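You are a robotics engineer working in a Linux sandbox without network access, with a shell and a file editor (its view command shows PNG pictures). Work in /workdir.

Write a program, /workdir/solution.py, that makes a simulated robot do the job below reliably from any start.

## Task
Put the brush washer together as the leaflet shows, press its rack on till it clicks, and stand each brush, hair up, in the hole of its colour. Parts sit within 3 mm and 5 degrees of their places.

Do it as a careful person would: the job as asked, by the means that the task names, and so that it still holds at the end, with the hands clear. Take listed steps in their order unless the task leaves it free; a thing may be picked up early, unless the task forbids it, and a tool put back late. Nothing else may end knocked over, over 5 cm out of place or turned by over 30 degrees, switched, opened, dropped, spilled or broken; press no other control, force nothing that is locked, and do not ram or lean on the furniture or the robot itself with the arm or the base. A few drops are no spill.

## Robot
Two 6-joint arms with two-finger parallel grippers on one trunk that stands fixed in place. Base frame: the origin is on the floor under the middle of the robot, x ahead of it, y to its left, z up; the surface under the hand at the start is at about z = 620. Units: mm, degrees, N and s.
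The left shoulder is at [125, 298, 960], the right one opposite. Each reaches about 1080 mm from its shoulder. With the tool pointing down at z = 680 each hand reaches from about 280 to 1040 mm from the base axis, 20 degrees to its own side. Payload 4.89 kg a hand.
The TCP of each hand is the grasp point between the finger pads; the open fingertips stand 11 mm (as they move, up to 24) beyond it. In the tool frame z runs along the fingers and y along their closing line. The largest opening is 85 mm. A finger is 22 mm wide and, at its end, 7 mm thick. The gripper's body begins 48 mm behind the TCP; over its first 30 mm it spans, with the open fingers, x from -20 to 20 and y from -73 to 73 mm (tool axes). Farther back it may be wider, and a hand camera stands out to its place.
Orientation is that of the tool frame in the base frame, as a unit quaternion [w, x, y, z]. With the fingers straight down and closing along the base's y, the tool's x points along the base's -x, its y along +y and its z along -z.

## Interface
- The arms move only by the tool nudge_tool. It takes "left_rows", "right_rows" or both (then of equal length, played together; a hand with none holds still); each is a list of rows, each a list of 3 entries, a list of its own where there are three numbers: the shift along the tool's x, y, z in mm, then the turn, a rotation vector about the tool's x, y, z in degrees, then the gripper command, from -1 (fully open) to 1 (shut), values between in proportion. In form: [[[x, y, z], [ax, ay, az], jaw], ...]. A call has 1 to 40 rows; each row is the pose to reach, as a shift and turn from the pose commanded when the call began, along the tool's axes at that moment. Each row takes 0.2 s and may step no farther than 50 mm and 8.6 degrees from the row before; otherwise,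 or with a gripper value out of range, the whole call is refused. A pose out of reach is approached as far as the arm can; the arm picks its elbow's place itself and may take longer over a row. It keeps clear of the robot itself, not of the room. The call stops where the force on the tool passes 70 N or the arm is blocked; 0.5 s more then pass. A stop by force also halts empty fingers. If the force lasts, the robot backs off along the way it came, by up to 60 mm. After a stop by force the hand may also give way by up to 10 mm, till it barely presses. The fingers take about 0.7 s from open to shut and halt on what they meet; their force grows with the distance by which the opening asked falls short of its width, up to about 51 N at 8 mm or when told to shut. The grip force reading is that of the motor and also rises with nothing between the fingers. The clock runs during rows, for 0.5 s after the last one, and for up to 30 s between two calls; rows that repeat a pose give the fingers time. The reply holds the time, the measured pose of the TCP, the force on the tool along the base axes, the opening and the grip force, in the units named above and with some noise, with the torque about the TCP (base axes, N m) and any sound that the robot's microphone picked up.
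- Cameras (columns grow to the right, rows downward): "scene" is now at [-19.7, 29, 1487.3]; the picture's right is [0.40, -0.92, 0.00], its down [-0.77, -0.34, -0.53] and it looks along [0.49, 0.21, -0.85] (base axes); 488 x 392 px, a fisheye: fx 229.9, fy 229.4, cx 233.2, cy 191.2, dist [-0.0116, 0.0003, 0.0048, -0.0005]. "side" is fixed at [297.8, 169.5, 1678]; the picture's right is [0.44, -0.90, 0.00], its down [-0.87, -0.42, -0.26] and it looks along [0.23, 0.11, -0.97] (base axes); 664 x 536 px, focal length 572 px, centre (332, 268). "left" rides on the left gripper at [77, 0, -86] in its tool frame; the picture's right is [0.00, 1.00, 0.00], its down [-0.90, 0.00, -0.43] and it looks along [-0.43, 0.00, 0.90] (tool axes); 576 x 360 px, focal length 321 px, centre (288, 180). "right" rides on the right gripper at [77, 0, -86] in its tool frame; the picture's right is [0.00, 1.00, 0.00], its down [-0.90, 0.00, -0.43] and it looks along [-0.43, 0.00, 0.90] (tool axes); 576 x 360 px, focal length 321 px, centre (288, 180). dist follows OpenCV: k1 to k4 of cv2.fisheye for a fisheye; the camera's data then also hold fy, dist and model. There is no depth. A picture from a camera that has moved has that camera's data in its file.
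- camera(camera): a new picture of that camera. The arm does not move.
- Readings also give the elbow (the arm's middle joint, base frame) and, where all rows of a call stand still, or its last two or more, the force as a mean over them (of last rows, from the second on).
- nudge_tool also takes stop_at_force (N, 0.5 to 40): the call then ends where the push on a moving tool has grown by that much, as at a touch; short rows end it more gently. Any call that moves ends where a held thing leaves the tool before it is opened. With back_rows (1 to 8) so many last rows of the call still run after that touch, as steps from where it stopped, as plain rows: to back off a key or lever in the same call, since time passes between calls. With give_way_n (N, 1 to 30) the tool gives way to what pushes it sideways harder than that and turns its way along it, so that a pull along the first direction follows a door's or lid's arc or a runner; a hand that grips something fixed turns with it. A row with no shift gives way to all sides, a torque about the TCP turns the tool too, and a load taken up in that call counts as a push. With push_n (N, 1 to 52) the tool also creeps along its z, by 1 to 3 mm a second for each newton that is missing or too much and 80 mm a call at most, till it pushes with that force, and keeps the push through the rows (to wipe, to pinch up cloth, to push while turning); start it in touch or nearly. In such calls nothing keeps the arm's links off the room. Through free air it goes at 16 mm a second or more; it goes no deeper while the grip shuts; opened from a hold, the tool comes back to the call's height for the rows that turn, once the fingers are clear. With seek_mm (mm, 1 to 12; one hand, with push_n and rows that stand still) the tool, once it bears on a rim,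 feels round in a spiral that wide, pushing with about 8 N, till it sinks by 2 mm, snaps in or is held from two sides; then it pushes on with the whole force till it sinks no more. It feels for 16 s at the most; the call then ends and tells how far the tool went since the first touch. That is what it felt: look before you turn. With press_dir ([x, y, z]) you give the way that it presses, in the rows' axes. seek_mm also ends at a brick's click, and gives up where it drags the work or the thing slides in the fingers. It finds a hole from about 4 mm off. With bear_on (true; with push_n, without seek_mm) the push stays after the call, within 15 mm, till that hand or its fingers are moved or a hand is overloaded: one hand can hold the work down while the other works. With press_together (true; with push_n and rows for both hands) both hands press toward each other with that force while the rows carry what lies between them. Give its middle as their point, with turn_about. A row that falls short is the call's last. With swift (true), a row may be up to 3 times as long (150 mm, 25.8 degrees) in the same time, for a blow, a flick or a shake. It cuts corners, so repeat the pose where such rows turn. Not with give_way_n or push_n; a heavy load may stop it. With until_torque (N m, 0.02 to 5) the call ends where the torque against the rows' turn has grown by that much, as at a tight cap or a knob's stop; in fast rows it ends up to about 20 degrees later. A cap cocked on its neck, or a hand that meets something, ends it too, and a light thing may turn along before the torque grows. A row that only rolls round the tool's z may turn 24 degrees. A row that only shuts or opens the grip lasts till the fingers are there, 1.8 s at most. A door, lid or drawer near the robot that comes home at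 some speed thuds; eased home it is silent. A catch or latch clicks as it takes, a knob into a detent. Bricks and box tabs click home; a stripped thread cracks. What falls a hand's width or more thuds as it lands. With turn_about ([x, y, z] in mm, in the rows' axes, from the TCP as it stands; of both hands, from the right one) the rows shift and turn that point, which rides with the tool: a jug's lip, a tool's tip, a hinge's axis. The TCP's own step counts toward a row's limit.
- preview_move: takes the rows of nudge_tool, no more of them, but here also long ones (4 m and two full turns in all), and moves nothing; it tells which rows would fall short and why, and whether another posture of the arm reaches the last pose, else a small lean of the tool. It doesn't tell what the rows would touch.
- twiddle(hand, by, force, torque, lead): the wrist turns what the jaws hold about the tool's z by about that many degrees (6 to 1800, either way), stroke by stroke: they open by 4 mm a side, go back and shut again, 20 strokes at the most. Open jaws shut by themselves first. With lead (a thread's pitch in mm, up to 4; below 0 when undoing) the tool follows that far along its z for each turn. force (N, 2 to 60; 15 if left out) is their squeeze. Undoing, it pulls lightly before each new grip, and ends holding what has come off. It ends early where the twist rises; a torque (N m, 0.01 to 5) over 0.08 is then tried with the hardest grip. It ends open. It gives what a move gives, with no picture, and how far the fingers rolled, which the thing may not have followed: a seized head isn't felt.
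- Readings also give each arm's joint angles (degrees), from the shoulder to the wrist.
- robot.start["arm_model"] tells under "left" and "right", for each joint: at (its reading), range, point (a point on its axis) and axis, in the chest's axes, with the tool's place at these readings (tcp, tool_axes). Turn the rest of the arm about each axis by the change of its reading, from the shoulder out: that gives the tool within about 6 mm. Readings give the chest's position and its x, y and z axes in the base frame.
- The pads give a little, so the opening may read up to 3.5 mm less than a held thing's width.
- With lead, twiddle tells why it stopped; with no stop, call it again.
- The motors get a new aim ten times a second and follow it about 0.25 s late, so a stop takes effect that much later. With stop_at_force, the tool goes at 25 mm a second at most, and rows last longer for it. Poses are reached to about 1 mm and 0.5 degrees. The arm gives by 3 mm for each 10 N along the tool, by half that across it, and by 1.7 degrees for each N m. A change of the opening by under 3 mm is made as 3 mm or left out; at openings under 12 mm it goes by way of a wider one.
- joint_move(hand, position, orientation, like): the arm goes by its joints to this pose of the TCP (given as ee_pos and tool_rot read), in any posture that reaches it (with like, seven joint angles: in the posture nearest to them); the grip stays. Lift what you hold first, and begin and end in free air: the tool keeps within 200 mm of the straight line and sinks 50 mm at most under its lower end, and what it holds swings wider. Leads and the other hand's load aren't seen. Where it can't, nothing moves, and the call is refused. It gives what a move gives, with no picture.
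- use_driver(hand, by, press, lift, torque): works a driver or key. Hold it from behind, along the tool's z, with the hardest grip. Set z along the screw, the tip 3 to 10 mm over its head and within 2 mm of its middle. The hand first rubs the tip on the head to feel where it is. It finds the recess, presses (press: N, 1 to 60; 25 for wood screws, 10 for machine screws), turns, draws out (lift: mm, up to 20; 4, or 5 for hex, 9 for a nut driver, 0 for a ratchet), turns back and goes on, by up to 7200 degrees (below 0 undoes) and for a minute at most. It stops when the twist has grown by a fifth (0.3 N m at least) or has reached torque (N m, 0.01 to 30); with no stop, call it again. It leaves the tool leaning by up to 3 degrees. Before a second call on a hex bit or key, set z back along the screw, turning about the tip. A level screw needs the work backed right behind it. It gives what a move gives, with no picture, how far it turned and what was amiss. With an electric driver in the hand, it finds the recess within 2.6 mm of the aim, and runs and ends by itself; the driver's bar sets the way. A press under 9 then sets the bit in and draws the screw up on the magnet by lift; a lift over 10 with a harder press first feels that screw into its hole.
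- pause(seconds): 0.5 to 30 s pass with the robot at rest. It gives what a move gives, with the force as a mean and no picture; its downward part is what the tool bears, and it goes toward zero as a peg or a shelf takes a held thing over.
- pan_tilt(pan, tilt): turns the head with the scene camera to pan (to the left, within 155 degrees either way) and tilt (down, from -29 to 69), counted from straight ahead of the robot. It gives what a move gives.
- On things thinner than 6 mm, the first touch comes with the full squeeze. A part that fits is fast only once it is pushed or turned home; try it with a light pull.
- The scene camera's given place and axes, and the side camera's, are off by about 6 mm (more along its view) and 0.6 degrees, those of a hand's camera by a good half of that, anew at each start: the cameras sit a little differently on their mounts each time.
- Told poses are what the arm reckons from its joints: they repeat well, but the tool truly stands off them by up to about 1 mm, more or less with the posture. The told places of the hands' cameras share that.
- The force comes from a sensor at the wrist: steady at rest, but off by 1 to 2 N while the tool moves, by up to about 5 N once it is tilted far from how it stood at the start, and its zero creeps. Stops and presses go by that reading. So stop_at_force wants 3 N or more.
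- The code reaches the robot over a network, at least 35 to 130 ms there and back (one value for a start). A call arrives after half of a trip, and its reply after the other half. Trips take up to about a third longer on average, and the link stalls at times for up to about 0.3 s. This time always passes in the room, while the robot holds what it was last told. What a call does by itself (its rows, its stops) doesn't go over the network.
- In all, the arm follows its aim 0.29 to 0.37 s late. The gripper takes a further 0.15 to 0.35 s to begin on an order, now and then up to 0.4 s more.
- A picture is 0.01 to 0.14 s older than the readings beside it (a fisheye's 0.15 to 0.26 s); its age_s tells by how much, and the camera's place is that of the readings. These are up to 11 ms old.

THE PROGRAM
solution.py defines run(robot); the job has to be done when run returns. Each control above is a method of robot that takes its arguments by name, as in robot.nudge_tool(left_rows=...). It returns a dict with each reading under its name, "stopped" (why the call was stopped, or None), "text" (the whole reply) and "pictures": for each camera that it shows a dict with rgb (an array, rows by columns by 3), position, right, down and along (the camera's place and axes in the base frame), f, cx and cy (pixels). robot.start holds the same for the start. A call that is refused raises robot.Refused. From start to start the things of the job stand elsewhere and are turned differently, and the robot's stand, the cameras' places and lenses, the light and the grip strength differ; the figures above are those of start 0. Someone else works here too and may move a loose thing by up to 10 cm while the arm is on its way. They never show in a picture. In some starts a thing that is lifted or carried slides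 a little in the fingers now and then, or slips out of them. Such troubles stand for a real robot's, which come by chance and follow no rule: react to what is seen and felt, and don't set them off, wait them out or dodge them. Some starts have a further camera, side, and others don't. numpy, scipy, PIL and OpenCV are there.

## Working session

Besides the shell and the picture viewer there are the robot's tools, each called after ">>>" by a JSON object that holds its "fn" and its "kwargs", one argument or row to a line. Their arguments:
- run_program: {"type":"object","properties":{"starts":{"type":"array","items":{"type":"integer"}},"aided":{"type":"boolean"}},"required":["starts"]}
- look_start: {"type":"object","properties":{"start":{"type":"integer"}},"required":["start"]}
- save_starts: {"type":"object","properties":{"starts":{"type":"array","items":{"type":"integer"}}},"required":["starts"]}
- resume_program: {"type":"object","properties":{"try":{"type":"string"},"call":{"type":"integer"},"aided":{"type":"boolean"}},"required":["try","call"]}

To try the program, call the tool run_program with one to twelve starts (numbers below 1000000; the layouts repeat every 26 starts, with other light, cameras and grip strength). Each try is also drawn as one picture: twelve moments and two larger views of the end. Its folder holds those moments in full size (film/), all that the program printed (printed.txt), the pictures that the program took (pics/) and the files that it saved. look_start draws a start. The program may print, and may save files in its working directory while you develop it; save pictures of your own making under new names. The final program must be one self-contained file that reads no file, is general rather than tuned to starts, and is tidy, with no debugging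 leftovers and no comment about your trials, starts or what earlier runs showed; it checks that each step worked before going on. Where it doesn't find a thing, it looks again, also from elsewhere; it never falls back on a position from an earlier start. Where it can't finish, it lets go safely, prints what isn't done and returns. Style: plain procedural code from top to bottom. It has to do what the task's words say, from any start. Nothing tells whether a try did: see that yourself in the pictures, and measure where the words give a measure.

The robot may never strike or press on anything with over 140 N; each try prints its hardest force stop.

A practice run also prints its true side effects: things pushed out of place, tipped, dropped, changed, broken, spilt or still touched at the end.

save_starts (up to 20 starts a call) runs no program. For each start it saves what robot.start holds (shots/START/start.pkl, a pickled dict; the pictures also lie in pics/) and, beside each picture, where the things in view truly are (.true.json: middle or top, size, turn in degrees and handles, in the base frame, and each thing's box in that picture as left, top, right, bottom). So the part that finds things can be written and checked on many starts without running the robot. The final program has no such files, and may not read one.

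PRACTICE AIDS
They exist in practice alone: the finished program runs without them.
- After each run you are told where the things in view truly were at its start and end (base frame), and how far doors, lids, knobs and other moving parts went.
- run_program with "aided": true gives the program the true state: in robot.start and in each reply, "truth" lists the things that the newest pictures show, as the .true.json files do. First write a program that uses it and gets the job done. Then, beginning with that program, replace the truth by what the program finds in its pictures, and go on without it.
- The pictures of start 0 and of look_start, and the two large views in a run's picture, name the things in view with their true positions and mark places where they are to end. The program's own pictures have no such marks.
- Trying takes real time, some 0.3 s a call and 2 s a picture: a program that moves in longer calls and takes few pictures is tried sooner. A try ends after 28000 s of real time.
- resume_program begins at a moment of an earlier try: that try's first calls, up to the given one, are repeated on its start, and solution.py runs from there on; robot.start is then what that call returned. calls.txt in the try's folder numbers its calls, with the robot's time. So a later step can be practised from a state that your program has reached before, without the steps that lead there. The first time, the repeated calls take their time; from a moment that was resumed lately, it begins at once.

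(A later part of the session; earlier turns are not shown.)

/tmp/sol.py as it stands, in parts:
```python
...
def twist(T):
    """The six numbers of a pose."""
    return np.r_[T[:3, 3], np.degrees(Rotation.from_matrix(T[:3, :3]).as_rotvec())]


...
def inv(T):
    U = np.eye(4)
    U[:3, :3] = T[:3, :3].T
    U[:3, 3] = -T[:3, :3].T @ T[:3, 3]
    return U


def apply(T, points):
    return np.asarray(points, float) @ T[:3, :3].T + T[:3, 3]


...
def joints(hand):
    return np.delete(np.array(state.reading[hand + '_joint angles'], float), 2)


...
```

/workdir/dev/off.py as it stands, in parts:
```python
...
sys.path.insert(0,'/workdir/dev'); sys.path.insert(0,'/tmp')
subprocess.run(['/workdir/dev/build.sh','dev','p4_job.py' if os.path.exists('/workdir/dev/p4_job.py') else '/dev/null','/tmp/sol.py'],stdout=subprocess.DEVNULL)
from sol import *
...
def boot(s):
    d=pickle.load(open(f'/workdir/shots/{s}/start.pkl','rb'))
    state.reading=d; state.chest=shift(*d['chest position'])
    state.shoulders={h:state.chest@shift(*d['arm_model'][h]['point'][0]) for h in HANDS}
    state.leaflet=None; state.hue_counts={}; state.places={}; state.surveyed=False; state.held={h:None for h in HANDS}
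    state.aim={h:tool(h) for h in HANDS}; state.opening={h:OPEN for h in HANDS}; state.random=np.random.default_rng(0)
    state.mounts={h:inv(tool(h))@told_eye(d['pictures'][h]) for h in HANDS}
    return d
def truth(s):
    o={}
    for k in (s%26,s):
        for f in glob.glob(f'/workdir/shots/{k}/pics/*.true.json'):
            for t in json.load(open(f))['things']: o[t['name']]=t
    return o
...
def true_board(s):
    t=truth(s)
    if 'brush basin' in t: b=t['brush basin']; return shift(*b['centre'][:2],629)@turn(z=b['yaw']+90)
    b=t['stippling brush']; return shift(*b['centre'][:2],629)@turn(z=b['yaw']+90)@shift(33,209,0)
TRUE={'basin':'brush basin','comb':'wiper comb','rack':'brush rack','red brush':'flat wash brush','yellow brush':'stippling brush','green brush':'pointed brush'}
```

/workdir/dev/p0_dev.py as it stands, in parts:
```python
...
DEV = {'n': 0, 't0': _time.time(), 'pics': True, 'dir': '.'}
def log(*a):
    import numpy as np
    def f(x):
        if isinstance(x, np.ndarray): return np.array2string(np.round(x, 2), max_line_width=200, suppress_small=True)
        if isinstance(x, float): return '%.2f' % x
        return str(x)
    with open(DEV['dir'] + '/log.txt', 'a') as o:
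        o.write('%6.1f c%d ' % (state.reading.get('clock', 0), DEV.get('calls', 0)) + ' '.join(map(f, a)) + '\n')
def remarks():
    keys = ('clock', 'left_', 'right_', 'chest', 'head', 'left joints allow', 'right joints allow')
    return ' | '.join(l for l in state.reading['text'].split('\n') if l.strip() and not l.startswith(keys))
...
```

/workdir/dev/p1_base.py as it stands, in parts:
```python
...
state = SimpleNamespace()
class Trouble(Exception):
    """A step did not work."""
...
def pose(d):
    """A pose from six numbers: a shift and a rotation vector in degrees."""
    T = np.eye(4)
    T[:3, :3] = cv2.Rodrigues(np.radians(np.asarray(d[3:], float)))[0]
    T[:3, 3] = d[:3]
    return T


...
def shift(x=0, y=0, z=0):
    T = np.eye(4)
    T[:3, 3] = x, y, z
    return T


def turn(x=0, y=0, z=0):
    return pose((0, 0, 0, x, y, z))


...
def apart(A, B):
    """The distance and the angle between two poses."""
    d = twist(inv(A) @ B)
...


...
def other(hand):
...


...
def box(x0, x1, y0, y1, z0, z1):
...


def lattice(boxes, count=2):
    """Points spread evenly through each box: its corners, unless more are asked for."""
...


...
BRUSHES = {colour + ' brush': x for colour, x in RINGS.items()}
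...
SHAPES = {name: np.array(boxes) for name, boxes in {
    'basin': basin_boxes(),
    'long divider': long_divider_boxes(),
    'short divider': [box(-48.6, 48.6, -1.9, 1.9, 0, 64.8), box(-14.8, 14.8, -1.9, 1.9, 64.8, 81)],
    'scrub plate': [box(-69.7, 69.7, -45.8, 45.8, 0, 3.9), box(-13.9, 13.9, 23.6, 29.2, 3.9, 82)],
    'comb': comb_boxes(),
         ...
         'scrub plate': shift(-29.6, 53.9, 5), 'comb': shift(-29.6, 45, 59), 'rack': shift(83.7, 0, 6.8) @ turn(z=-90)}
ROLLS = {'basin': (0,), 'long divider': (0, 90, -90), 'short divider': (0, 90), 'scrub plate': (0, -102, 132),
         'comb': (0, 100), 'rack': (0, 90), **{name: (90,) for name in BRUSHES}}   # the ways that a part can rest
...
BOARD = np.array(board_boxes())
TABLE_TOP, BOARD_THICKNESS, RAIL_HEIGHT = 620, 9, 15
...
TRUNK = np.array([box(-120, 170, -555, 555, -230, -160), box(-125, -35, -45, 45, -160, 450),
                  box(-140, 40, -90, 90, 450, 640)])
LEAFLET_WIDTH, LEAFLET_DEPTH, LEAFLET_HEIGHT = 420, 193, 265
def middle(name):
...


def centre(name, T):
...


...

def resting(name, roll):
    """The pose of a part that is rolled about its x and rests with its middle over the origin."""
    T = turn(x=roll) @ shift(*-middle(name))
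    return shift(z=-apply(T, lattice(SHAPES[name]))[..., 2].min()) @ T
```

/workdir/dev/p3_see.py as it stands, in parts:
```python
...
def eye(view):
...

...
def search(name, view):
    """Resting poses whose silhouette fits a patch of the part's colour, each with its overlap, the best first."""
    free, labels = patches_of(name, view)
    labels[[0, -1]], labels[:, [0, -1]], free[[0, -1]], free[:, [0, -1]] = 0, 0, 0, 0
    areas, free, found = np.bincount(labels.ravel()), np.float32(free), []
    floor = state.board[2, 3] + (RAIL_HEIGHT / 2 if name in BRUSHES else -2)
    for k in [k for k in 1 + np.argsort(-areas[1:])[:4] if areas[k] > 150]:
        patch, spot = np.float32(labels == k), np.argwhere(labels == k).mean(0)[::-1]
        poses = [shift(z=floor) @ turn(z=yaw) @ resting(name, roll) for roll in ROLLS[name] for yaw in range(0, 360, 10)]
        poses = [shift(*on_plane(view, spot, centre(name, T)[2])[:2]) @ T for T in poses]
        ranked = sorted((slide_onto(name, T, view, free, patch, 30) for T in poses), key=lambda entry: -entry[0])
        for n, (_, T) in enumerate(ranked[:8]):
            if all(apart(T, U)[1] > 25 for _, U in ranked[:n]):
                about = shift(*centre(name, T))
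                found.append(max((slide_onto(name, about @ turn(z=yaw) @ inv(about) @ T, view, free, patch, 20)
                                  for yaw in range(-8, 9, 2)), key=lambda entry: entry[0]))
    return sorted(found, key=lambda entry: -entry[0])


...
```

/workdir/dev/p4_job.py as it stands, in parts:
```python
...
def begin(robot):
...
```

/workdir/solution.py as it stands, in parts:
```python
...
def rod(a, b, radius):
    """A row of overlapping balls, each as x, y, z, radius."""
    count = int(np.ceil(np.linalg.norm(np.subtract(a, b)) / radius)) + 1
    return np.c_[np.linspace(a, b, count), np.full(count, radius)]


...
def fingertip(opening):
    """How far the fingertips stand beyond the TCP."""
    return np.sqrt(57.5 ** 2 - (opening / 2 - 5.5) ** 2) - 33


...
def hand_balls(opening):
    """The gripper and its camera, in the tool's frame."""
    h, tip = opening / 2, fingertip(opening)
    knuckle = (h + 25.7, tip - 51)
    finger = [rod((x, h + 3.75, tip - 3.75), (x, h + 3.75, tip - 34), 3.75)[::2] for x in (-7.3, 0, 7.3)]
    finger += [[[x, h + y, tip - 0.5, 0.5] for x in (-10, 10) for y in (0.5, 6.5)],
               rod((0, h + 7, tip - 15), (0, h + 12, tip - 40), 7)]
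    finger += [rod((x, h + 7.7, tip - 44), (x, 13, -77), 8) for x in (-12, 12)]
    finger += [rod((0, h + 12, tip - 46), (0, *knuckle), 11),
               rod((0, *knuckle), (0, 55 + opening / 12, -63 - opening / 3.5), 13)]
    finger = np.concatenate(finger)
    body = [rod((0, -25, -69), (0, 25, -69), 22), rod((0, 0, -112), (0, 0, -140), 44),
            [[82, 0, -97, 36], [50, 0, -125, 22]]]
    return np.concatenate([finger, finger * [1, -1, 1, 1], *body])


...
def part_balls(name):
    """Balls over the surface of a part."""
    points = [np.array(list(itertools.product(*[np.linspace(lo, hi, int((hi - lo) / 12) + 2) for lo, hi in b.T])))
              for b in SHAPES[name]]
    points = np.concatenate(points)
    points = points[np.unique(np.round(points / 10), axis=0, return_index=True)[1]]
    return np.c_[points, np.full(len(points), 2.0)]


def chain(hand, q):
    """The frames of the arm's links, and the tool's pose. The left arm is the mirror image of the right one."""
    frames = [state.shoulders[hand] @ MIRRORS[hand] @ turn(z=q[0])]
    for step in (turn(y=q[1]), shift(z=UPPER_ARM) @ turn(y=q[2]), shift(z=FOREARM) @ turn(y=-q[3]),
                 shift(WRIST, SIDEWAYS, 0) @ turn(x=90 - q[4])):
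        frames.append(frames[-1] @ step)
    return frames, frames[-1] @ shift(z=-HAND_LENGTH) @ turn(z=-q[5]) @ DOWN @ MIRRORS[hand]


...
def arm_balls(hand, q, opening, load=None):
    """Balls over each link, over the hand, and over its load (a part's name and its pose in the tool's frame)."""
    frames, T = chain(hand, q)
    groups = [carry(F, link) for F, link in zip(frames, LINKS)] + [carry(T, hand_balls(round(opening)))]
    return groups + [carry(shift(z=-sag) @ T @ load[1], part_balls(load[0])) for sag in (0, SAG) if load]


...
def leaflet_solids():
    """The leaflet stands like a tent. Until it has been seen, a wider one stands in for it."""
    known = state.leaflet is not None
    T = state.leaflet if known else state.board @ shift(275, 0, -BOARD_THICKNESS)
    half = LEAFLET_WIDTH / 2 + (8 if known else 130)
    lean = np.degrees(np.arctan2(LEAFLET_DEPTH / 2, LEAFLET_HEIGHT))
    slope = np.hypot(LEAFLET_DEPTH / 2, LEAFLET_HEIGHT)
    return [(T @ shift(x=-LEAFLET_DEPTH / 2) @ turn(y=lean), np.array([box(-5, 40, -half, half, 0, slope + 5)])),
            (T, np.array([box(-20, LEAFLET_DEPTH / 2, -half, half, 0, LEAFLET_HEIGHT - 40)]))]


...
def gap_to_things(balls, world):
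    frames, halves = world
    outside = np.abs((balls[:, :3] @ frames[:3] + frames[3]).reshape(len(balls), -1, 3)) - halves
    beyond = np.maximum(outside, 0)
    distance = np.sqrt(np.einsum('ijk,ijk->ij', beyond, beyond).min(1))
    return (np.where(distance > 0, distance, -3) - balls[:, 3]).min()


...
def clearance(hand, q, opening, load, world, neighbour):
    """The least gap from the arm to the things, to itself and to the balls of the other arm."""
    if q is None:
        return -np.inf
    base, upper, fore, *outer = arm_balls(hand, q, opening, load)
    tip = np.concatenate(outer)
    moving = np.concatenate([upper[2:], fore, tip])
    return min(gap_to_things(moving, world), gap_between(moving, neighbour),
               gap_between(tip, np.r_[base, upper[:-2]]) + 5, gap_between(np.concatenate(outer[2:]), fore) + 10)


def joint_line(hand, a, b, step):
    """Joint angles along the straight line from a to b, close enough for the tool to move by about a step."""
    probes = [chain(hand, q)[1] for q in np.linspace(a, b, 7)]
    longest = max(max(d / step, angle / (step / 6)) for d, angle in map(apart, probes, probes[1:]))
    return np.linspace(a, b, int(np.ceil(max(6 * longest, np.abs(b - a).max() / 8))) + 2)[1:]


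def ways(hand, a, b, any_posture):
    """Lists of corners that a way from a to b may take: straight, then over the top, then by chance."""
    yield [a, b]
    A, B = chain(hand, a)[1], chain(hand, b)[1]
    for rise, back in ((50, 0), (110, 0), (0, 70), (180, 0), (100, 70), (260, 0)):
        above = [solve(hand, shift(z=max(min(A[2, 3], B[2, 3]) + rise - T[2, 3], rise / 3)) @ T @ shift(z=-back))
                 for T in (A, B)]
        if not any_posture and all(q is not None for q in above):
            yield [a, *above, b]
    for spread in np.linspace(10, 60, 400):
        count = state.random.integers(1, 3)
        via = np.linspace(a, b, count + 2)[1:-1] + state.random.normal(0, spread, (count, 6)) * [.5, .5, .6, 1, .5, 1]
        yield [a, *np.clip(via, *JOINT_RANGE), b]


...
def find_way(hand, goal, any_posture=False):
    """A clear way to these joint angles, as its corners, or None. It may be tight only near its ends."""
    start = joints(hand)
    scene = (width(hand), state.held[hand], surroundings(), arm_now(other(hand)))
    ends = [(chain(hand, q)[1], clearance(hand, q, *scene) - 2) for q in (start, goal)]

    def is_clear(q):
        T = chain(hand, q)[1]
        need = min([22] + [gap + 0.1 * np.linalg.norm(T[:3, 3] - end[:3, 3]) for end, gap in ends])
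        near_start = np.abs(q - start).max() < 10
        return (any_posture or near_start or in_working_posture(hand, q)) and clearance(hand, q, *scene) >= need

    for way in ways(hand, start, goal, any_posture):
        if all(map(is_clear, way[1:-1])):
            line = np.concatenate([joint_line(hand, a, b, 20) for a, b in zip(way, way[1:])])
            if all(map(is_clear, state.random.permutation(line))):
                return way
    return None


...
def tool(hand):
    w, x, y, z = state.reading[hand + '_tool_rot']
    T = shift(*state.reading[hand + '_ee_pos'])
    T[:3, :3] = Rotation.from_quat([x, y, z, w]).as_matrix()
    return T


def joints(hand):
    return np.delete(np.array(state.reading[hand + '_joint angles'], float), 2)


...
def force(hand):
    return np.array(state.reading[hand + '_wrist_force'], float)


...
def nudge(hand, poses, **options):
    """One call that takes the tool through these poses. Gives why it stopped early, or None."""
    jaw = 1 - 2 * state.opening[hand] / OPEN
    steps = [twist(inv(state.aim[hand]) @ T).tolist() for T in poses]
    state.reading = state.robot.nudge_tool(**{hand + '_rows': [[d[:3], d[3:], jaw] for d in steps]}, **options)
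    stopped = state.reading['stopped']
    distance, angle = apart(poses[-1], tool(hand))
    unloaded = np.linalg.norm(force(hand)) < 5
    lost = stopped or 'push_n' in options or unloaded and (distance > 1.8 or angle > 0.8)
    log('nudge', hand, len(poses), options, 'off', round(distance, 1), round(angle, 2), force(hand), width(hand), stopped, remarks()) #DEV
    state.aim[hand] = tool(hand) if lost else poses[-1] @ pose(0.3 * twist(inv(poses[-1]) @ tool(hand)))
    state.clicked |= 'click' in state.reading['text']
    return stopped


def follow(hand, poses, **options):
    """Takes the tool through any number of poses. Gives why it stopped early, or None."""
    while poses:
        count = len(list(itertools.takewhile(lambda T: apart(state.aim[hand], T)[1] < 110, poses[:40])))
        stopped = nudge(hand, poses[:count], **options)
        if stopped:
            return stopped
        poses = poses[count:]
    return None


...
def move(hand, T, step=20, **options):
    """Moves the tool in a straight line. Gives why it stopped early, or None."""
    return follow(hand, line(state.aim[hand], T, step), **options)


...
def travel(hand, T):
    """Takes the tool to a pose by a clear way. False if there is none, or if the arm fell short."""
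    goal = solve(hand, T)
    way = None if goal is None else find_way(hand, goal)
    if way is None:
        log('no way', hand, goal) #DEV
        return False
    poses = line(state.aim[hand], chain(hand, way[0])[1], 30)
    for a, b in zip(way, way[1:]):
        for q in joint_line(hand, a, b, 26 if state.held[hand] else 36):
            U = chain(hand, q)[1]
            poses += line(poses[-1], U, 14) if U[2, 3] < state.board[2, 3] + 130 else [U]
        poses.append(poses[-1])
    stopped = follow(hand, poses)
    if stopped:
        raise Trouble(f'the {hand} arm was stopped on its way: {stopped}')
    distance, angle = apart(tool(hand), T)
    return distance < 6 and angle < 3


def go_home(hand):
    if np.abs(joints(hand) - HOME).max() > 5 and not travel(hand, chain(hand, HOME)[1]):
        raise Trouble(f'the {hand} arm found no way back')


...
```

View /workdir/start0/pics/000_scene.png

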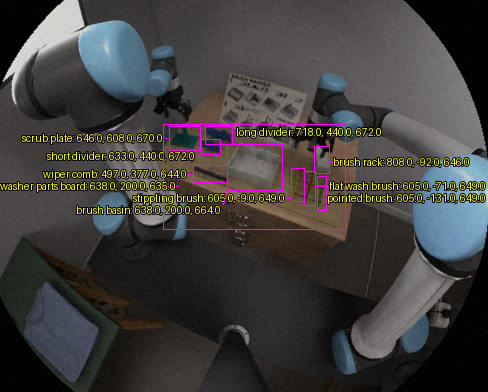

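View /workdir/start0/pics/000_side.png

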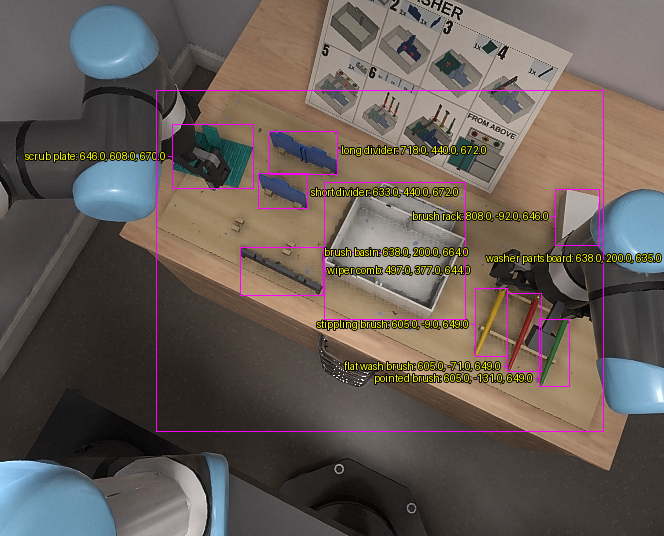

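```bash
cd /workdir && cat > dev/t_table.py <<'E'
import sys; sys.path.insert(0,'/workdir/dev')
from t_plan import *
for s in range(26):
    d=boot(s); B=true_board(s); t=truth(s); o=[]
    for n in ('scrub plate','comb','rack'):
        k=t.get(TRUE.get(n,n))
        if not k: o.append(n+' ?'); continue
        c=apply(inv(B),k['centre']); o.append('%s (%d,%d,%d) y%d t%d'%(n[:3],*c,(k['yaw']-twist(B)[5]),k['tilt']))
    print(s,twist(B)[[0,1,5]].round(),' | '.join(o), joints('left').round().astype(int)[:4], joints('right').round().astype(int)[:4])
E
python3 dev/t_table.py
```

```text
0 [638. 200.   0.] scr (8,408,41) y-171 t0 | com (-141,177,15) y179 t0 | rac (170,-292,17) y12 t91 [-28   2 121 123] [ 28  26  91 118]
1 [638.   0.   0.] scr (25,375,41) y-90 t0 | com (-157,226,15) y-27 t0 | rac (187,-344,15) y46 t94 [-155  -84   19  -65] [  5  20  91 111]
2 [638. -50.   0.] scr (-59,389,41) y73 t0 | com (-132,192,15) y-42 t0 | rac (145,-367,17) y91 t90 [-156  -90   28  -63] [-10  10 110 120]
3 [ 588. -100.    0.] scr (67,405,41) y125 t0 | com (-164,201,15) y-9 t0 | rac (-86,-391,17) y172 t90 [  0 -29 138 109] [ -7  21  96 117]
4 [638.   0.   0.] scr (47,388,41) y-94 t0 | com (-153,307,15) y-39 t0 | rac (178,-355,15) y119 t96 [-21 -27 137 110] [  5  14 111 125]
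5 [ 638. -100.    0.] scr (-37,376,41) y-99 t0 | com (-111,207,15) y-27 t0 | rac (139,-387,17) y95 t90 [  1 -23 119  96] [ -4  12 108 120]
6 [638.   0.   0.] scr (-2,396,41) y-9 t0 | com (-135,312,15) y-141 t0 | rac (159,-316,17) y-4 t90 [-21 -27 137 110] [  0  15 102 116]
7 [738. 100.   0.] scr (60,418,41) y6 t0 | com (-120,226,15) y-120 t0 | rac (202,-312,14) y141 t93 [ -2  13 102 115] [ 16  15 108 122]
8 [688.  50.   0.] scr (70,423,41) y122 t0 | com (-187,120,6) y-3 t0 | rac (99,-406,17) y-150 t90 [ 16 -21 130 109] [ 18  18 106 123]
9 [ 638. -100.    0.] scr (-37,404,41) y85 t0 | com (-146,134,15) y-179 t0 | rac (163,-356,17) y-127 t90 [-145  -93   51  -42] [-11   0 125 125]
10 [638. 200.   0.] scr (15,420,41) y-105 t0 | com (-110,220,15) y-89 t0 | rac (176,-285,16) y30 t93 [-19  17  98 114] [ 28  25  88 113]
11 [ 638. -100.    0.] scr (78,418,41) y20 t0 | com (-144,259,15) y-35 t0 | rac (189,-319,15) y-55 t85 [  1 -23 119  96] [ -4   2 113 115]
12 [638. -50.   0.] scr (-56,413,41) y-115 t0 | com (40,237,15) y-4 t0 | rac (159,-379,17) y-53 t90 [-21 -27 137 110] [ -7  28  89 117]
13 [738. 100.   0.] scr (33,383,41) y-95 t0 | com (-130,282,15) y-124 t0 | rac (205,-314,14) y-53 t86 [-10   1 117 118] [ 14  32  84 116]
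14 [688.  50.   0.] scr (66,414,41) y144 t0 | com (-83,154,15) y100 t0 | rac (162,-330,17) y0 t90 [  0 -29 138 109] [ -2  28  92 120]
15 [638. 200.   0.] scr (12,406,41) y-129 t0 | com (-123,138,15) y-91 t0 | rac (-29,-377,17) y-2 t90 [-18  -3 120 117] [ 20  15  97 112]
16 [416. 488.  45.] scr (23,375,41) y-90 t0 | com (-28,448,11) y87 t3 | rac (74,-405,17) y-23 t90 [-88   6 109 115] [  0  26 103 129]
17 [416. 488.  45.] scr (60,401,41) y-54 t0 | com (-73,143,15) y-91 t0 | rac (127,-223,17) y-84 t90 [-88   8 109 118] [  0  26 102 129]
18 [638. 200.   0.] scr (-47,421,41) y103 t0 | com (-156,123,15) y-8 t0 | rac (156,-330,17) y9 t90 [-18   1 125 126] [ 18  27  84 111]
19 [416. 488.  45.] scr (-88,402,41) y-98 t0 | com (-139,126,15) y1 t0 | rac (185,-336,14) y-72 t83 [-88   8 110 118] [  0  26 103 129]
20 [638.   0.   0.] scr (-15,385,41) y-157 t0 | com (-64,155,15) y-96 t0 | rac (151,-339,17) y-148 t90 [-21 -27 137 110] [  9  22 100 122]
21 [638.   0.   0.] scr (6,406,41) y158 t0 | com (-123,182,15) y44 t0 | rac (-19,-403,17) y176 t90 [-21 -27 137 110] [  0  23  98 121]
22 [638. 200.   0.] scr (-65,404,41) y-107 t0 | com (103,419,15) y36 t0 | rac (184,-334,15) y159 t92 [-33  11 120 131] [ 25  25  96 121]
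23 [738. 100.   0.] scr (46,381,41) y81 t0 | com (-145,208,15) y175 t0 | rac (214,-289,14) y-25 t88 [  1  -3 119 116] [ 15  25  98 123]
24 [638. -50.   0.] scr (29,414,41) y-11 t0 | com (53,132,15) y87 t0 | rac (183,-277,15) y9 t91 [-21 -27 137 110] [  3  12 113 125]
25 [588.   0.   0.] scr (36,385,41) y96 t0 | com (-136,282,6) y180 t93 | rac (146,-287,17) y136 t90 [-21 -27 137 110] [ -1  19 105 123]
```

```bash
cd /workdir && cat dev/x_pass.py; ls runs/011_start0 | head -30; sed -n 1,200p runs/011_start0/log.txt | cut -c1-230 | tail -90
```

```text
from p3_see import *
def run(robot):
    start = robot.start
    state.robot, state.reading, state.random = counted(robot), start, np.random.default_rng(0)
    state.chest = shift(*start['chest position'])
    state.shoulders = {hand: state.chest @ shift(*start['arm_model'][hand]['point'][0]) for hand in HANDS}
    state.aim = {hand: tool(hand) for hand in HANDS}
    state.opening = dict.fromkeys(HANDS, OPEN); state.clicked=False
    def Q(s,l): 
        e=140-max(l,0)*0.9
        return np.array([s,l,e,l+e,90,s])
    def go(q,step):
        return follow('left',[chain('left',x)[1] for x in joint_line('left',joints('left'),q,step)])
    go(Q(8,-25),20)
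    for l in range(-22,36,3):
        st=go(Q(8,l),4)
        print(l,joints('left'),remarks())
        if st or 'leant' in state.reading['text']:
            go(Q(8,l-10),8); break
c004.pkl
c007.pkl
c010.pkl
c014.pkl
c019.pkl
c022.pkl
c026.pkl
c029.pkl
c033.pkl
c036.pkl
c039.pkl
c042.pkl
c047.pkl
c056.pkl
c057.pkl
c060.pkl
c061.pkl
c070.pkl
c071.pkl
c075.pkl
c078.pkl
c083.pkl
c092.pkl
c093.pkl
c096.pkl
c097.pkl
c106.pkl
c107.pkl
c111.pkl
c114.pkl
 137.2 c61 offset [-0.48  0.78 71.28  0.29  0.17  0.08]
 139.3 c62 nudge left 4 {'stop_at_force': 4} off 1.00 0.20 [-0.6 -0.1  0. ] 4.00 None 
 139.3 c62 offset [-0.18  0.49 68.72 -0.17 -0.06  0.08]
 142.1 c63 nudge left 11 {'stop_at_force': 4} off 0.30 0.20 [-0.4  0.1  0.1] 4.00 None 
 142.1 c63 entry [ 0.03 -0.09 61.31 -0.17 -0.06  0.08]
 145.7 c64 nudge left 15 {'stop_at_force': 10} off 0.10 0.14 [-0.2 -0.2  0. ] 4.00 None 
 145.7 c64 down [ 0.07 -0.13  2.81 -0.17 -0.06  0.08]
 148.1 c65 nudge left 10 {'stop_at_force': 6} off 4.30 0.20 [0.1 0.  0.5] 4.00 stopped in row 9 (left hand): the force on the tool changed by as much as was asked; the commanded pose now lies on the row's line, as far along as the
 148.1 c65 seated [-0.43  0.13  0.17 -0.06  0.17  0.08]
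 148.9 c66 nudge left 1 {} off 0.10 0.00 [-0.1 -0.1  0.4] 4.00 None 
 150.5 c67 nudge left 3 {} off 0.10 0.00 [-0.5 -0.2  0.6] 12.80 None 
 152.3 c68 nudge left 6 {} off 0.10 0.00 [-0.1 -0.1  0.3] 12.80 None 
 153.3 c70 snap left cpu 9.10
 153.3 c71 snap right cpu 9.18
 153.3 c71   fit 36 basin 2 share 0.91 w 286 x [-0.19 -0.19  0.36  0.11 -0.1  -0.03] at [637.28 199.67 627.74  -0.05  -0.06  -0.15]
 153.3 c71   fit 37 long divider 2 share 0.98 w 97 x [-0.07 -0.26  1.04  0.31  0.28  0.03] at [607.54 199.83 633.45   0.15   0.32  -0.09]
 153.3 c71 result [-0.52 -0.35  0.75  0.21  0.37  0.05]
 153.3 c71 ===== short divider
 159.4 c72 nudge right 24 {} off 2.70 0.38 [0.8 0.  0. ] 85.00 None 
 162.1 c73 nudge left 10 {} off 0.60 0.09 [-0.5 -0.1  0.5] 12.80 None 
 163.1 c75 snap left cpu 9.63
 163.1 c75   fit 38 short divider 1 share 0.93 w 42 x [-0.06  0.07  3.63 -0.02  0.16  0.63] at [633.22 440.06 631.24  -0.2   -0.47  90.07]
 168.2 c76 nudge left 21 {} off 0.60 0.38 [-0.6 -0.6  0.1] 12.80 None 
 169.2 c78 snap left cpu 9.82
 169.2 c78   fit 39 short divider 2 share 0.93 w 80 x [-0.   -0.08 -0.22  0.26  0.14 -0.14] at [633.11 439.96 631.02  -0.11  -0.15  89.94]
 169.2 c78 pick short divider left 1.11 [ -0.     0.    75.39   0.   180.     0.  ] 22
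 171.8 c79 nudge left 3 {} off 0.30 0.22 [-0.3 -0.4  0.5] 22.00 None 
 176.5 c80 nudge left 20 {} off 0.90 0.21 [0.2 0.5 0.5] 22.00 None 
 180.1 c81 nudge left 15 {} off 1.00 0.28 [-0.2  0.1  0.6] 22.00 None 
 181.1 c83 snap left cpu 10.60
 181.1 c83   fit 40 short divider 1 share 0.99 w 26 x [-0.12 -0.02  0.14 -0.02 -0.07 -0.13] at [633.15 439.89 631.16  -0.07  -0.21  89.81]
 182.1 c84 nudge left 1 {} off 0.70 0.36 [ 0.1 -0.2  0.4] 22.00 None 
 184.5 c85 nudge left 9 {'stop_at_force': 6} off 0.50 0.30 [ 0.3 -0.6  0.5] 22.00 None 
 185.9 c86 nudge left 4 {'stop_at_force': 5} off 0.30 0.30 [ 0.  -0.4  0.6] 22.00 None 
 187.7 c87 nudge left 3 {} off 0.20 0.21 [-0.4  0.   1. ] 4.00 None 
 190.2 c88 nudge left 9 {'stop_at_force': 30} off 0.10 0.14 [-0.6  0.3  0.1] 4.00 None 
 196.0 c89 nudge left 26 {} off 0.90 0.10 [-0.8 -0.7 -0.1] 4.00 None 
 203.8 c90 nudge right 35 {} off 1.70 0.40 [-2.4 -1.2 -1.4] 85.00 None 
 204.8 c92 snap right cpu 10.93
 204.8 c93 snap left cpu 11.01
 204.8 c93   fit 41 basin 2 share 0.92 w 298 x [-0.29 -0.45  0.08  0.1   0.01 -0.06] at [637.38 199.71 627.8    0.05  -0.05  -0.21]
 204.8 c93   fit 42 short divider 1 share 1.00 w 40 x [ 0.15 -0.13 -0.22  0.19 -0.12 -0.18] at [607.69 149.18 737.97  -0.24  -0.19  90.02]
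 204.8 c93   fit 43 short divider 2 share 0.98 w 64 x [-0.07  0.19  0.04 -0.05  0.03  0.12] at [607.43 149.21 737.93  -0.22  -0.12  89.9 ]
 204.8 c93 hold short divider [-0.    0.27 -0.12  0.14 -0.09 -0.06]
 204.8 c93 offset [  0.57   0.4  105.26  -0.17   0.11   0.1 ]
 207.3 c94 nudge left 7 {'stop_at_force': 6} off 0.70 0.23 [-0.3 -0.2  0.1] 4.00 None 
 208.4 c96 snap left cpu 11.31
 208.4 c97 snap right cpu 11.39
 208.4 c97   fit 44 basin 2 share 0.89 w 261 x [-0.1  -0.64  0.25 -0.01 -0.02 -0.01] at [637.4  199.66 627.93   0.04  -0.06  -0.22]
 208.4 c97   fit 45 short divider 1 share 0.97 w 40 x [ 0.23  0.16 -0.3  -0.04  0.15 -0.03] at [607.61 148.16 704.67  -0.31   0.02  89.93]
 208.4 c97   fit 46 short divider 2 share 0.98 w 64 x [-0.1  -0.13  0.11 -0.11  0.    0.02] at [607.6  148.27 704.56  -0.22   0.11  89.91]
 208.4 c97 hold short divider [ 0.03 -0.07 -0.09 -0.14  0.15 -0.01]
 208.4 c97 offset [-0.34 -0.07 71.68 -0.01  0.25  0.12]
 210.3 c98 nudge left 4 {'stop_at_force': 4} off 0.20 0.28 [-0.3  0.3  0.4] 4.00 None 
 210.3 c98 offset [-0.35  0.14 68.18 -0.01  0.25  0.12]
 213.1 c99 nudge left 11 {'stop_at_force': 4} off 0.40 0.28 [-0.1  0.2  1.1] 4.00 None 
 213.1 c99 entry [-0.45 -0.16 61.38 -0.01  0.25  0.12]
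 216.7 c100 nudge left 15 {'stop_at_force': 10} off 0.30 0.19 [-0.2 -0.1  0.7] 4.00 None 
 216.7 c100 down [-0.49 -0.29  2.68 -0.01  0.25  0.12]
 219.0 c101 nudge left 10 {'stop_at_force': 6} off 4.70 0.07 [-0.5  0.7  1.3] 4.00 stopped in row 9 (left hand): the force on the tool changed by as much as was asked; the commanded pose now lies on the row's line, as far along as
 219.0 c101 seated [-0.47 -0.29  0.78 -0.01  0.08  0.12]
 219.8 c102 nudge left 1 {} off 0.00 0.16 [-0.6  0.8  1.6] 4.00 None 
 221.2 c103 nudge left 3 {} off 1.20 0.11 [-0.7  0.3  0.9] 12.80 None 
 223.0 c104 nudge left 6 {} off 1.00 0.08 [-0.1  0.5 -0.1] 12.80 None 
 224.1 c106 snap left cpu 11.73
 224.1 c107 snap right cpu 11.81
 224.1 c107   fit 47 basin 2 share 0.86 w 257 x [-0.33 -0.35  0.18  0.    0.   -0.02] at [637.18 199.89 628.04   0.04  -0.06  -0.24]
 224.1 c107   fit 48 short divider 2 share 0.93 w 44 x [ 0.65  0.2   0.44  0.46  0.02 -0.18] at [607.19 149.38 633.23   0.32   0.3   89.6 ]
 224.1 c107 result [ 0.64  0.39  0.27  0.46  0.02 -0.16]
 224.1 c107 ===== scrub plate
 231.6 c108 nudge right 32 {} off 0.30 0.26 [0.1 0.3 0.2] 85.00 None 
 236.0 c109 nudge left 18 {} off 1.20 0.46 [-0.1 -0.2  0.7] 12.80 None 
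 237.0 c111 snap left cpu 12.20
 237.0 c111   fit 49 scrub plate 1 share 1.00 w 66 x [ 0.29  0.64 -0.11  0.06 -0.47 -0.06] at [645.99 607.91 627.48   0.17  -0.37 -81.51]
 237.0 c111   fit 50 scrub plate 1 share 0.79 w 64 x [-0.21 -1.26 -0.28  0.73  0.53  0.01] at [646.03 607.96 627.31   0.15   0.54  98.56]
 242.1 c112 nudge left 21 {} off 0.90 0.16 [0.4 0.1 0.5] 12.80 None 
 243.3 c114 snap left cpu 12.42
 243.3 c114   fit 51 scrub plate 2 share 0.97 w 138 x [ 0.12  0.06 -0.03 -0.03  0.09  0.09] at [646.03 607.86 627.45   0.2   -0.28 -81.41]
 243.3 c114   fit 52 scrub plate 2 share 0.81 w 138 x [ 0.02 -0.17  0.01  0.16  0.07  0.11] at [646.05 607.89 627.49  -0.33   0.01  98.6 ]
 243.3 c114 pick scrub plate left 2.06 [ -0.    26.4   83.45   0.   180.     0.  ] 24
 245.8 c115 nudge left 3 {} off 0.60 0.17 [0.4 0.2 0.4] 24.00 None 
 250.7 c116 nudge left 21 {} off 0.40 0.14 [-0.4  0.5  0.6] 24.00 None 
 251.8 c118 snap left cpu 13.34
 251.8 c118   fit 53 scrub plate 1 share 0.97 w 67 x [ 0.87 -0.23  0.41 -0.31  0.64 -0.07] at [645.65 607.39 627.86   0.4    0.47 -81.49]
 252.7 c119 nudge left 1 {} off 0.80 0.35 [-0.1  0.4  0.5] 24.00 None 
 255.2 c120 nudge left 9 {'stop_at_force': 6} off 0.70 0.35 [0.1 0.  1.1] 24.00 None 
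 256.6 c121 nudge left 4 {'stop_at_force': 5} off 0.20 0.49 [-0.2 -0.2  0.5] 24.00 None 
 258.4 c122 nudge left 3 {} off 0.20 0.23 [-0.3 -0.5  0.7] 6.00 None 
 260.9 c123 nudge left 9 {'stop_at_force': 30} off 0.30 0.16 [-0.4  0.2 -0.6] 6.00 None 
 264.1 c124 nudge left 29 {} off 189.10 46.44 [-0.1  0.3  0.5] 0.00 stopped in row 14 (left hand): the held thing left the tool; the commanded pose is now the measured one heard: thud | stopped in row 14 (left hand): the held thin
```

```bash
cd /workdir && mkdir -p old && cp dev/p*.py old/ && python3 - <<'E'
import re
p='dev/p1_base.py'; s=open(p).read()
a=s.index("ROLLS = {"); b=s.index("STEPS = ")
s=s[:a]+'''ON_END = [turn(y=90), turn(y=-90)]
RESTS = {name: [turn(x=roll) for roll in rolls] + ON_END[:name in ('comb', 'rack')] for name, rolls in {
    'basin': (0,), 'long divider': (0, 90, -90), 'short divider': (0, 90), 'scrub plate': (0, -102, 132),
    'comb': (0, 100), 'rack': (0, 90), **dict.fromkeys(BRUSHES, (90,))}.items()}   # the ways that a part can rest
'''+s[b:]
a=s.index("WALLS = "); b=s.index("TRUNK = ")
s=s[:a]+'''ROOM = np.array([box(520, 700, -1500, 1100, -629, 2000), box(-1500, 700, 890, 1100, -629, 2000),
                 box(-1500, -400, -1500, -780, -629, 230)])   # two walls and a workbench
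LAMP, LAMP_PLACE = np.array([box(-175, 175, -7, 97, -122, 122)]), shift(-476, 376, 870) @ turn(z=-8) @ turn(x=4)
'''+s[b:]
a=s.index("def resting(")
s=s[:a]+'''def resting(name, attitude):
    """The pose of a part that is turned like this and rests with its middle over the origin."""
    T = attitude @ shift(*-middle(name))
    return shift(z=-apply(T, lattice(SHAPES[name]))[..., 2].min()) @ T
'''
open(p,'w').write(s)

p='dev/p3_see.py'; s=open(p).read()
s=s.replace("poses = [shift(z=floor) @ turn(z=yaw) @ resting(name, roll) for roll in ROLLS[name] for yaw in range(0, 360, 10)]",
"poses = [shift(z=floor) @ turn(z=yaw) @ resting(name, rest) for rest in RESTS[name] for yaw in range(0, 360, 10)]")
open(p,'w').write(s)
E
cat > dev/p2_arm.py <<'E'
from p1_base import *
# ---------------------------------------------------------------- the arms as a model

UPPER_ARM, FOREARM, SIDEWAYS, WRIST, HAND_LENGTH = 425, 392, 134, 100, 242
JOINT_RANGE = np.array([[-165, -90, 12, -60, 25, -170], [165, 107, 158, 266, 155, 170]])
PARKING = np.array([[-25, -15, 120, 105, 90, -25], [-25, 48, 60, 108, 90, -25], [-88, 10, 110, 120, 90, -88],
                    [0, -29, 138, 109, 90, 0], [-155, -60, 20, -40, 90, -155]], float)
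MIRRORS = {'right': np.eye(4), 'left': np.diag([1.0, -1, 1, 1])}
DOWN = turn(y=180)
OPEN = 85
SAG = 20   # room that is left under a load, in case it slides in the fingers


def rod(a, b, radius):
    """A row of overlapping balls, each as x, y, z, radius."""
    count = int(np.ceil(np.linalg.norm(np.subtract(a, b)) / radius)) + 1
    return np.c_[np.linspace(a, b, count), np.full(count, radius)]


def carry(T, balls):
    return np.c_[apply(T, balls[:, :3]), balls[:, 3]]


LINKS = [np.r_[rod((0, 0, -130), (0, 0, 20), 72), rod((0, 40, 0), (0, 158, 0), 66)],
         np.r_[rod((0, 138, 70), (0, 138, 400), 58), rod((0, 30, 425), (0, 150, 425), 66)],
         np.r_[rod((0, 7, 40), (0, 7, 330), 46), rod((0, -10, 392), (0, 30, 392), 50)],
         rod((-15, 134, 0), (60, 134, 0), 50),
         rod((0, 0, 20), (0, 0, -70), 48)]


def fingertip(opening):
    """How far the fingertips stand beyond the TCP."""
    return np.sqrt(57.5 ** 2 - (opening / 2 - 5.5) ** 2) - 33


@lru_cache(None)
def hand_balls(opening):
    """The gripper and its camera, in the tool's frame."""
    h, tip = opening / 2, fingertip(opening)
    knuckle = (h + 25.7, tip - 51)
    finger = [rod((x, h + 3.75, tip - 3.75), (x, h + 3.75, tip - 34), 3.75)[::2] for x in (-7.3, 0, 7.3)]
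    finger += [[[x, h + y, tip - 0.5, 0.5] for x in (-10, 10) for y in (0.5, 6.5)],
               rod((0, h + 7, tip - 15), (0, h + 12, tip - 40), 7)]
    finger += [rod((x, h + 7.7, tip - 44), (x, 13, -77), 8) for x in (-12, 12)]
    finger += [rod((0, h + 12, tip - 46), (0, *knuckle), 11),
               rod((0, *knuckle), (0, 55 + opening / 12, -63 - opening / 3.5), 13)]
    finger = np.concatenate(finger)
    body = [rod((0, -25, -69), (0, 25, -69), 22), rod((0, 0, -112), (0, 0, -140), 44),
            [[82, 0, -97, 36], [50, 0, -125, 22]]]
    return np.concatenate([finger, finger * [1, -1, 1, 1], *body])


@lru_cache(None)
def part_balls(name):
    """Balls over the surface of a part."""
    points = [np.array(list(itertools.product(*[np.linspace(lo, hi, int((hi - lo) / 12) + 2) for lo, hi in b.T])))
              for b in SHAPES[name]]
    points = np.concatenate(points)
    points = points[np.unique(np.round(points / 10), axis=0, return_index=True)[1]]
    return np.c_[points, np.full(len(points), 2.0)]


def chain(hand, q):
    """The frames of the arm's links, and the tool's pose. The left arm is the mirror image of the right one."""
    frames = [state.shoulders[hand] @ MIRRORS[hand] @ turn(z=q[0])]
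    for step in (turn(y=q[1]), shift(z=UPPER_ARM) @ turn(y=q[2]), shift(z=FOREARM) @ turn(y=-q[3]),
                 shift(WRIST, SIDEWAYS, 0) @ turn(x=90 - q[4])):
        frames.append(frames[-1] @ step)
    return frames, frames[-1] @ shift(z=-HAND_LENGTH) @ turn(z=-q[5]) @ DOWN @ MIRRORS[hand]


def reaches_backward(q):
    """Whether an arm has its wrist behind its shoulder."""
    return UPPER_ARM * np.sin(np.radians(q[1])) + FOREARM * np.sin(np.radians(q[1] + q[2])) < 0


def solve(hand, T):
    """The joint angles for a tool pose in the arm's present posture, or None."""
    T = MIRRORS[hand] @ inv(state.shoulders[hand]) @ T @ MIRRORS[hand]
    along = T[:3, 2]
    wrist = T[:3, 3] - HAND_LENGTH * along
    radius = np.hypot(wrist[0], wrist[1])
    if radius < SIDEWAYS + 25:
        return None
    aside = np.arcsin(SIDEWAYS / radius)
    swing = np.arctan2(wrist[1], wrist[0]) - (np.pi - aside if state.backward[hand] else aside)
    out, side = np.array([np.cos(swing), np.sin(swing), 0]), np.array([-np.sin(swing), np.cos(swing), 0])
    pitch = np.arctan2(-along @ out, -along[2])
    link = np.cos(pitch) * out - [0, 0, np.sin(pitch)]
    reach = wrist - WRIST * link
    r, z = reach @ out, reach[2]
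    bend = (r * r + z * z - UPPER_ARM ** 2 - FOREARM ** 2) / (2 * UPPER_ARM * FOREARM)
    if abs(bend) >= 1:
        return None
    elbow = np.arccos(bend)
    lift = np.arctan2(r, z) - np.arctan2(FOREARM * np.sin(elbow), UPPER_ARM + FOREARM * bend)
    q = np.degrees([swing, lift, elbow, lift + elbow - pitch, np.arccos(np.clip(along @ side, -1, 1)),
                    np.arctan2(link @ T[:3, 1], -link @ T[:3, 0])])
    low, high = state.ranges[hand]
    q = (q - low) % 360 + low
    return q if (q <= high).all() else None


def arm_balls(hand, q, opening, load=None):
    """Balls over each link, over the hand, and over its load (a part's name and its pose in the tool's frame)."""
    frames, T = chain(hand, q)
    groups = [carry(F, link) for F, link in zip(frames, LINKS)] + [carry(T, hand_balls(round(opening)))]
    return groups + [carry(shift(z=-sag) @ T @ load[1], part_balls(load[0])) for sag in (0, SAG) if load]


def arm_now(hand, loaded=True):
    return np.concatenate(arm_balls(hand, joints(hand), width(hand), state.held[hand] if loaded else None))


def parked(hand):
    return np.concatenate(arm_balls(hand, state.homes[hand], OPEN))


# ---------------------------------------------------------------- keeping clear

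def leaflet_solids():
    """The leaflet stands like a tent. Until it has been seen, a wider one stands in for it."""
    known = state.leaflet is not None
    T = state.leaflet if known else state.board @ shift(275, 0, -BOARD_THICKNESS)
    half = LEAFLET_WIDTH / 2 + (8 if known else 130)
    lean = np.degrees(np.arctan2(LEAFLET_DEPTH / 2, LEAFLET_HEIGHT))
    slope = np.hypot(LEAFLET_DEPTH / 2, LEAFLET_HEIGHT)
    return [(T @ shift(x=-LEAFLET_DEPTH / 2) @ turn(y=lean), np.array([box(-5, 40, -half, half, 0, slope + 5)])),
            (T, np.array([box(-20, LEAFLET_DEPTH / 2, -half, half, 0, LEAFLET_HEIGHT - 40)]))]


def surroundings(without=(), more=None):
    """All that the arm has to keep clear of, as boxes. Parts that are being looked for may stand anywhere."""
    places = {name: T for name, T in {**state.places, **(more or {})}.items() if name not in without}
    solids = [(state.board, BOARD), (state.board, ROOM), (state.board @ LAMP_PLACE, LAMP), (state.chest, TRUNK)]
    solids += leaflet_solids() + [(T, SHAPES[name]) for name, T in places.items()]
    if state.searching:
        solids.append((state.board, np.array([box(-210, 250, -500, 500, 0, 90)])))
    frames = np.array([inv(T @ shift(*b.mean(0))) for T, boxes in solids for b in boxes])
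    halves = np.concatenate([(boxes[:, 1] - boxes[:, 0]) / 2 for _, boxes in solids])
    return frames[:, :3].reshape(-1, 4).T, halves


def gap_to_things(balls, world):
    frames, halves = world
    outside = np.abs((balls[:, :3] @ frames[:3] + frames[3]).reshape(len(balls), -1, 3)) - halves
    beyond = np.maximum(outside, 0)
    distance = np.sqrt(np.einsum('ijk,ijk->ij', beyond, beyond).min(1))
    inside = distance == 0
    distance[inside] = outside[inside].max(2).min(1)
    return (distance - balls[:, 3]).min()


def gap_between(a, b):
    squares = (a[:, :3] ** 2).sum(1)[:, None] + (b[:, :3] ** 2).sum(1) - 2 * a[:, :3] @ b[:, :3].T
    return (np.sqrt(np.maximum(squares, 0)) - a[:, 3:] - b[:, 3]).min()


def clearance(hand, q, opening, load, world, neighbour):
    """The least gap from the arm to the things, to itself and to the balls of the other arm."""
    if q is None:
        return -np.inf
    base, upper, fore, *outer = arm_balls(hand, q, opening, load)
    tip = np.concatenate(outer)
    moving = np.concatenate([upper[2:], fore, tip])
    return min(gap_to_things(moving, world), gap_between(moving, neighbour),
               gap_between(tip, np.r_[base, upper[:-2]]) + 5, gap_between(np.concatenate(outer[2:]), fore) + 10)


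def joint_line(hand, a, b, step):
    """Joint angles along the straight line from a to b, close enough for the tool to move by about a step."""
    probes = [chain(hand, q)[1] for q in np.linspace(a, b, 7)]
    longest = max(max(d / step, angle / (step / 6)) for d, angle in map(apart, probes, probes[1:]))
    return np.linspace(a, b, int(np.ceil(max(6 * longest, np.abs(b - a).max() / 8))) + 2)[1:]


def ways(hand, a, b):
    """Lists of corners that a way from a to b may take: straight, then over the top, then by chance."""
    yield [a, b]
    A, B = chain(hand, a)[1], chain(hand, b)[1]
    for rise, back in ((50, 0), (110, 0), (0, 70), (180, 0), (100, 70), (260, 0)):
        above = [solve(hand, shift(z=max(min(A[2, 3], B[2, 3]) + rise - T[2, 3], rise / 3)) @ T @ shift(z=-back))
                 for T in (A, B)]
        if any(q is not None for q in above):
            yield [a, *(q for q in above if q is not None), b]
    for spread in np.linspace(5, 60, 600):
        count = state.random.integers(1, 3)
        via = a + np.sort(state.random.uniform(0, 1, (count, 1)), axis=0) * (b - a)
        via += state.random.normal(0, spread, (count, 6)) * [0.5, 0.5, 0.6, 1, 0.5, 1]
        yield [a, *np.clip(via, *state.ranges[hand]), b]


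def find_way(hand, goal):
    """A clear way to these joint angles, as its corners, or None. It may be tight only near its ends."""
    start = joints(hand)
    scene = (width(hand), state.held[hand], surroundings(), arm_now(other(hand)))
    ends = [(chain(hand, q)[1], clearance(hand, q, *scene) - 2) for q in (start, goal)]

    def is_clear(q):
        T = chain(hand, q)[1]
        need = min([22] + [gap + 0.1 * np.linalg.norm(T[:3, 3] - end[:3, 3]) for end, gap in ends])
        same = q if np.abs(q - start).max() < 10 else solve(hand, T)
        return same is not None and np.abs(same - q).max() < 1 and clearance(hand, q, *scene) >= need

    for way in ways(hand, start, goal):
        if all(map(is_clear, way[1:-1])):
            line = np.concatenate([joint_line(hand, a, b, 20) for a, b in zip(way, way[1:])])
            if all(map(is_clear, state.random.permutation(line))):
                return way
    return None


def choose_home(hand):
    """Finds where an arm can wait. One that cannot get its elbow forward past the lamp keeps it back."""
    if joints(hand)[1] < -10 and not find_way(hand, PARKING[1]):
        state.ranges[hand][1, 1] = 0
    world, far = surroundings(), np.array([[0, 0, -1e4, 0]])
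    for q in PARKING:
        away = np.linalg.norm((chain(hand, q)[1] - state.board)[:2, 3])
        if away > 380 and clearance(hand, q, OPEN, None, world, far) > 35 and find_way(hand, q):
            state.homes[hand] = q
            return


# ---------------------------------------------------------------- moving

def tool(hand):
    w, x, y, z = state.reading[hand + '_tool_rot']
    T = shift(*state.reading[hand + '_ee_pos'])
    T[:3, :3] = Rotation.from_quat([x, y, z, w]).as_matrix()
    return T


def joints(hand):
    return np.delete(np.array(state.reading[hand + '_joint angles'], float), 2)


def width(hand):
    return float(np.clip(state.reading[hand + '_width'], 0, OPEN))


def force(hand):
    return np.array(state.reading[hand + '_wrist_force'], float)


def note(reading):
    """Takes in a new reading, and notices a click or the loss of a part."""
    state.reading = reading
    state.clicked |= 'click' in reading['text']
    for hand, load in state.held.items():
        if load and width(hand) < 0.4 * state.spans[hand]:
            state.held[hand], state.aim[hand] = None, tool(hand)
            state.last_seen[load[0]] = centre(load[0], tool(hand) @ load[1])
            raise Trouble(f'the {load[0]} slipped out of the fingers')


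def rest(seconds=0.5):
    note(state.robot.pause(seconds=seconds))


def nudge(hand, poses, **options):
    """One call that takes the tool through these poses. Gives why it stopped early, or None."""
    jaw = 1 - 2 * state.opening[hand] / OPEN
    steps = [twist(inv(state.aim[hand]) @ T).tolist() for T in poses]
    reading = state.robot.nudge_tool(**{hand + '_rows': [[d[:3], d[3:], jaw] for d in steps]}, **options)
    state.reading = reading; log('nudge', hand, len(poses), options, 'off', *np.round(apart(poses[-1], tool(hand)), 1), force(hand), width(hand), joints(hand).round(), remarks()) #DEV
    note(reading)
    distance, angle = apart(poses[-1], tool(hand))
    unloaded = np.linalg.norm(force(hand)) < 5
    lost = reading['stopped'] or 'push_n' in options or unloaded and (distance > 1.8 or angle > 0.8)
    state.aim[hand] = tool(hand) if lost else poses[-1] @ pose(0.3 * twist(inv(poses[-1]) @ tool(hand)))
    return reading['stopped']


def follow(hand, poses, **options):
    """Takes the tool through any number of poses. Gives why it stopped early, or None."""
    while poses:
        count = len(list(itertools.takewhile(lambda T: apart(state.aim[hand], T)[1] < 110, poses[:40])))
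        stopped = nudge(hand, poses[:count], **options)
        if stopped:
            return stopped
        poses = poses[count:]
    return None


def line(A, B, step):
    d = twist(inv(A) @ B)
    count = int(np.ceil(max(np.linalg.norm(d[:3]) / step, np.linalg.norm(d[3:]) / 5, 1)))
    return [A @ pose(d * k / count) for k in range(1, count + 1)]


def move(hand, T, step=12, **options):
    """Moves the tool in a straight line. Gives why it stopped early, or None."""
    return follow(hand, line(state.aim[hand], T, step), **options)


def set_fingers(hand, opening):
    if opening != state.opening[hand]:
        state.opening[hand] = opening
        nudge(hand, [state.aim[hand]] * 3)


def travel(hand, T):
    """Takes the tool to a pose by a clear way. False if there is none, or if the arm fell short."""
    goal = solve(hand, T)
    way = None if goal is None else find_way(hand, goal)
    if way is None:
        log('no way', hand, goal) #DEV
        return False
    poses = line(state.aim[hand], chain(hand, way[0])[1], 30)
    for a, b in zip(way, way[1:]):
        for q in joint_line(hand, a, b, 26 if state.held[hand] else 36):
            U = chain(hand, q)[1]
            poses += line(poses[-1], U, 14 if U[2, 3] < state.board[2, 3] + 130 else 45)
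        poses.append(poses[-1])
    stopped = follow(hand, poses)
    if stopped:
        raise Trouble(f'the {hand} arm was stopped on its way: {stopped}')
    distance, angle = apart(tool(hand), T)
    return distance < 6 and angle < 3


def is_home(hand):
    return np.abs(joints(hand) - state.homes[hand]).max() < 5


def go_home(hand):
    if not is_home(hand) and not travel(hand, chain(hand, state.homes[hand])[1]):
        raise Trouble(f'the {hand} arm found no way back')
E
python3 - <<'E'
s=open('/workdir/dev/off.py').read()
a=s.index("    state.reading=d; state.chest"); b=s.index("    return d\n")
s=s[:a]+"    begin(SimpleNamespace(start=d))\n"+s[b:]
s=s.replace("'p4_job.py' if os.path.exists('/workdir/dev/p4_job.py') else '/dev/null'","'p5_job.py'")
open('/workdir/dev/off.py','w').write(s)
E
cat > dev/build.sh <<'E'
#!/bin/bash
# usage: build.sh dev|final [job file] [out]
cd /workdir/dev
job=${2:-p5_job.py}; out=${3:-/workdir/solution.py}
if [ "$1" = final ]; then
  cat p1_base.py p2_arm.py p3_see.py p4_look.py $job | sed -E 's/^from p[0-9]_[a-z]+ import \*$/\n/' | grep -v '#DEV' > $out
else
  cat p1_base.py p0_dev.py p2_arm.py p3_see.py p4_look.py $job | sed -E 's/^from p[0-9]_[a-z]+ import \*$/\n/' > $out
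fi
python3 -m py_compile $out && wc -l $out
E
rm dev/p4_job.py
```

```text
(no output)
```

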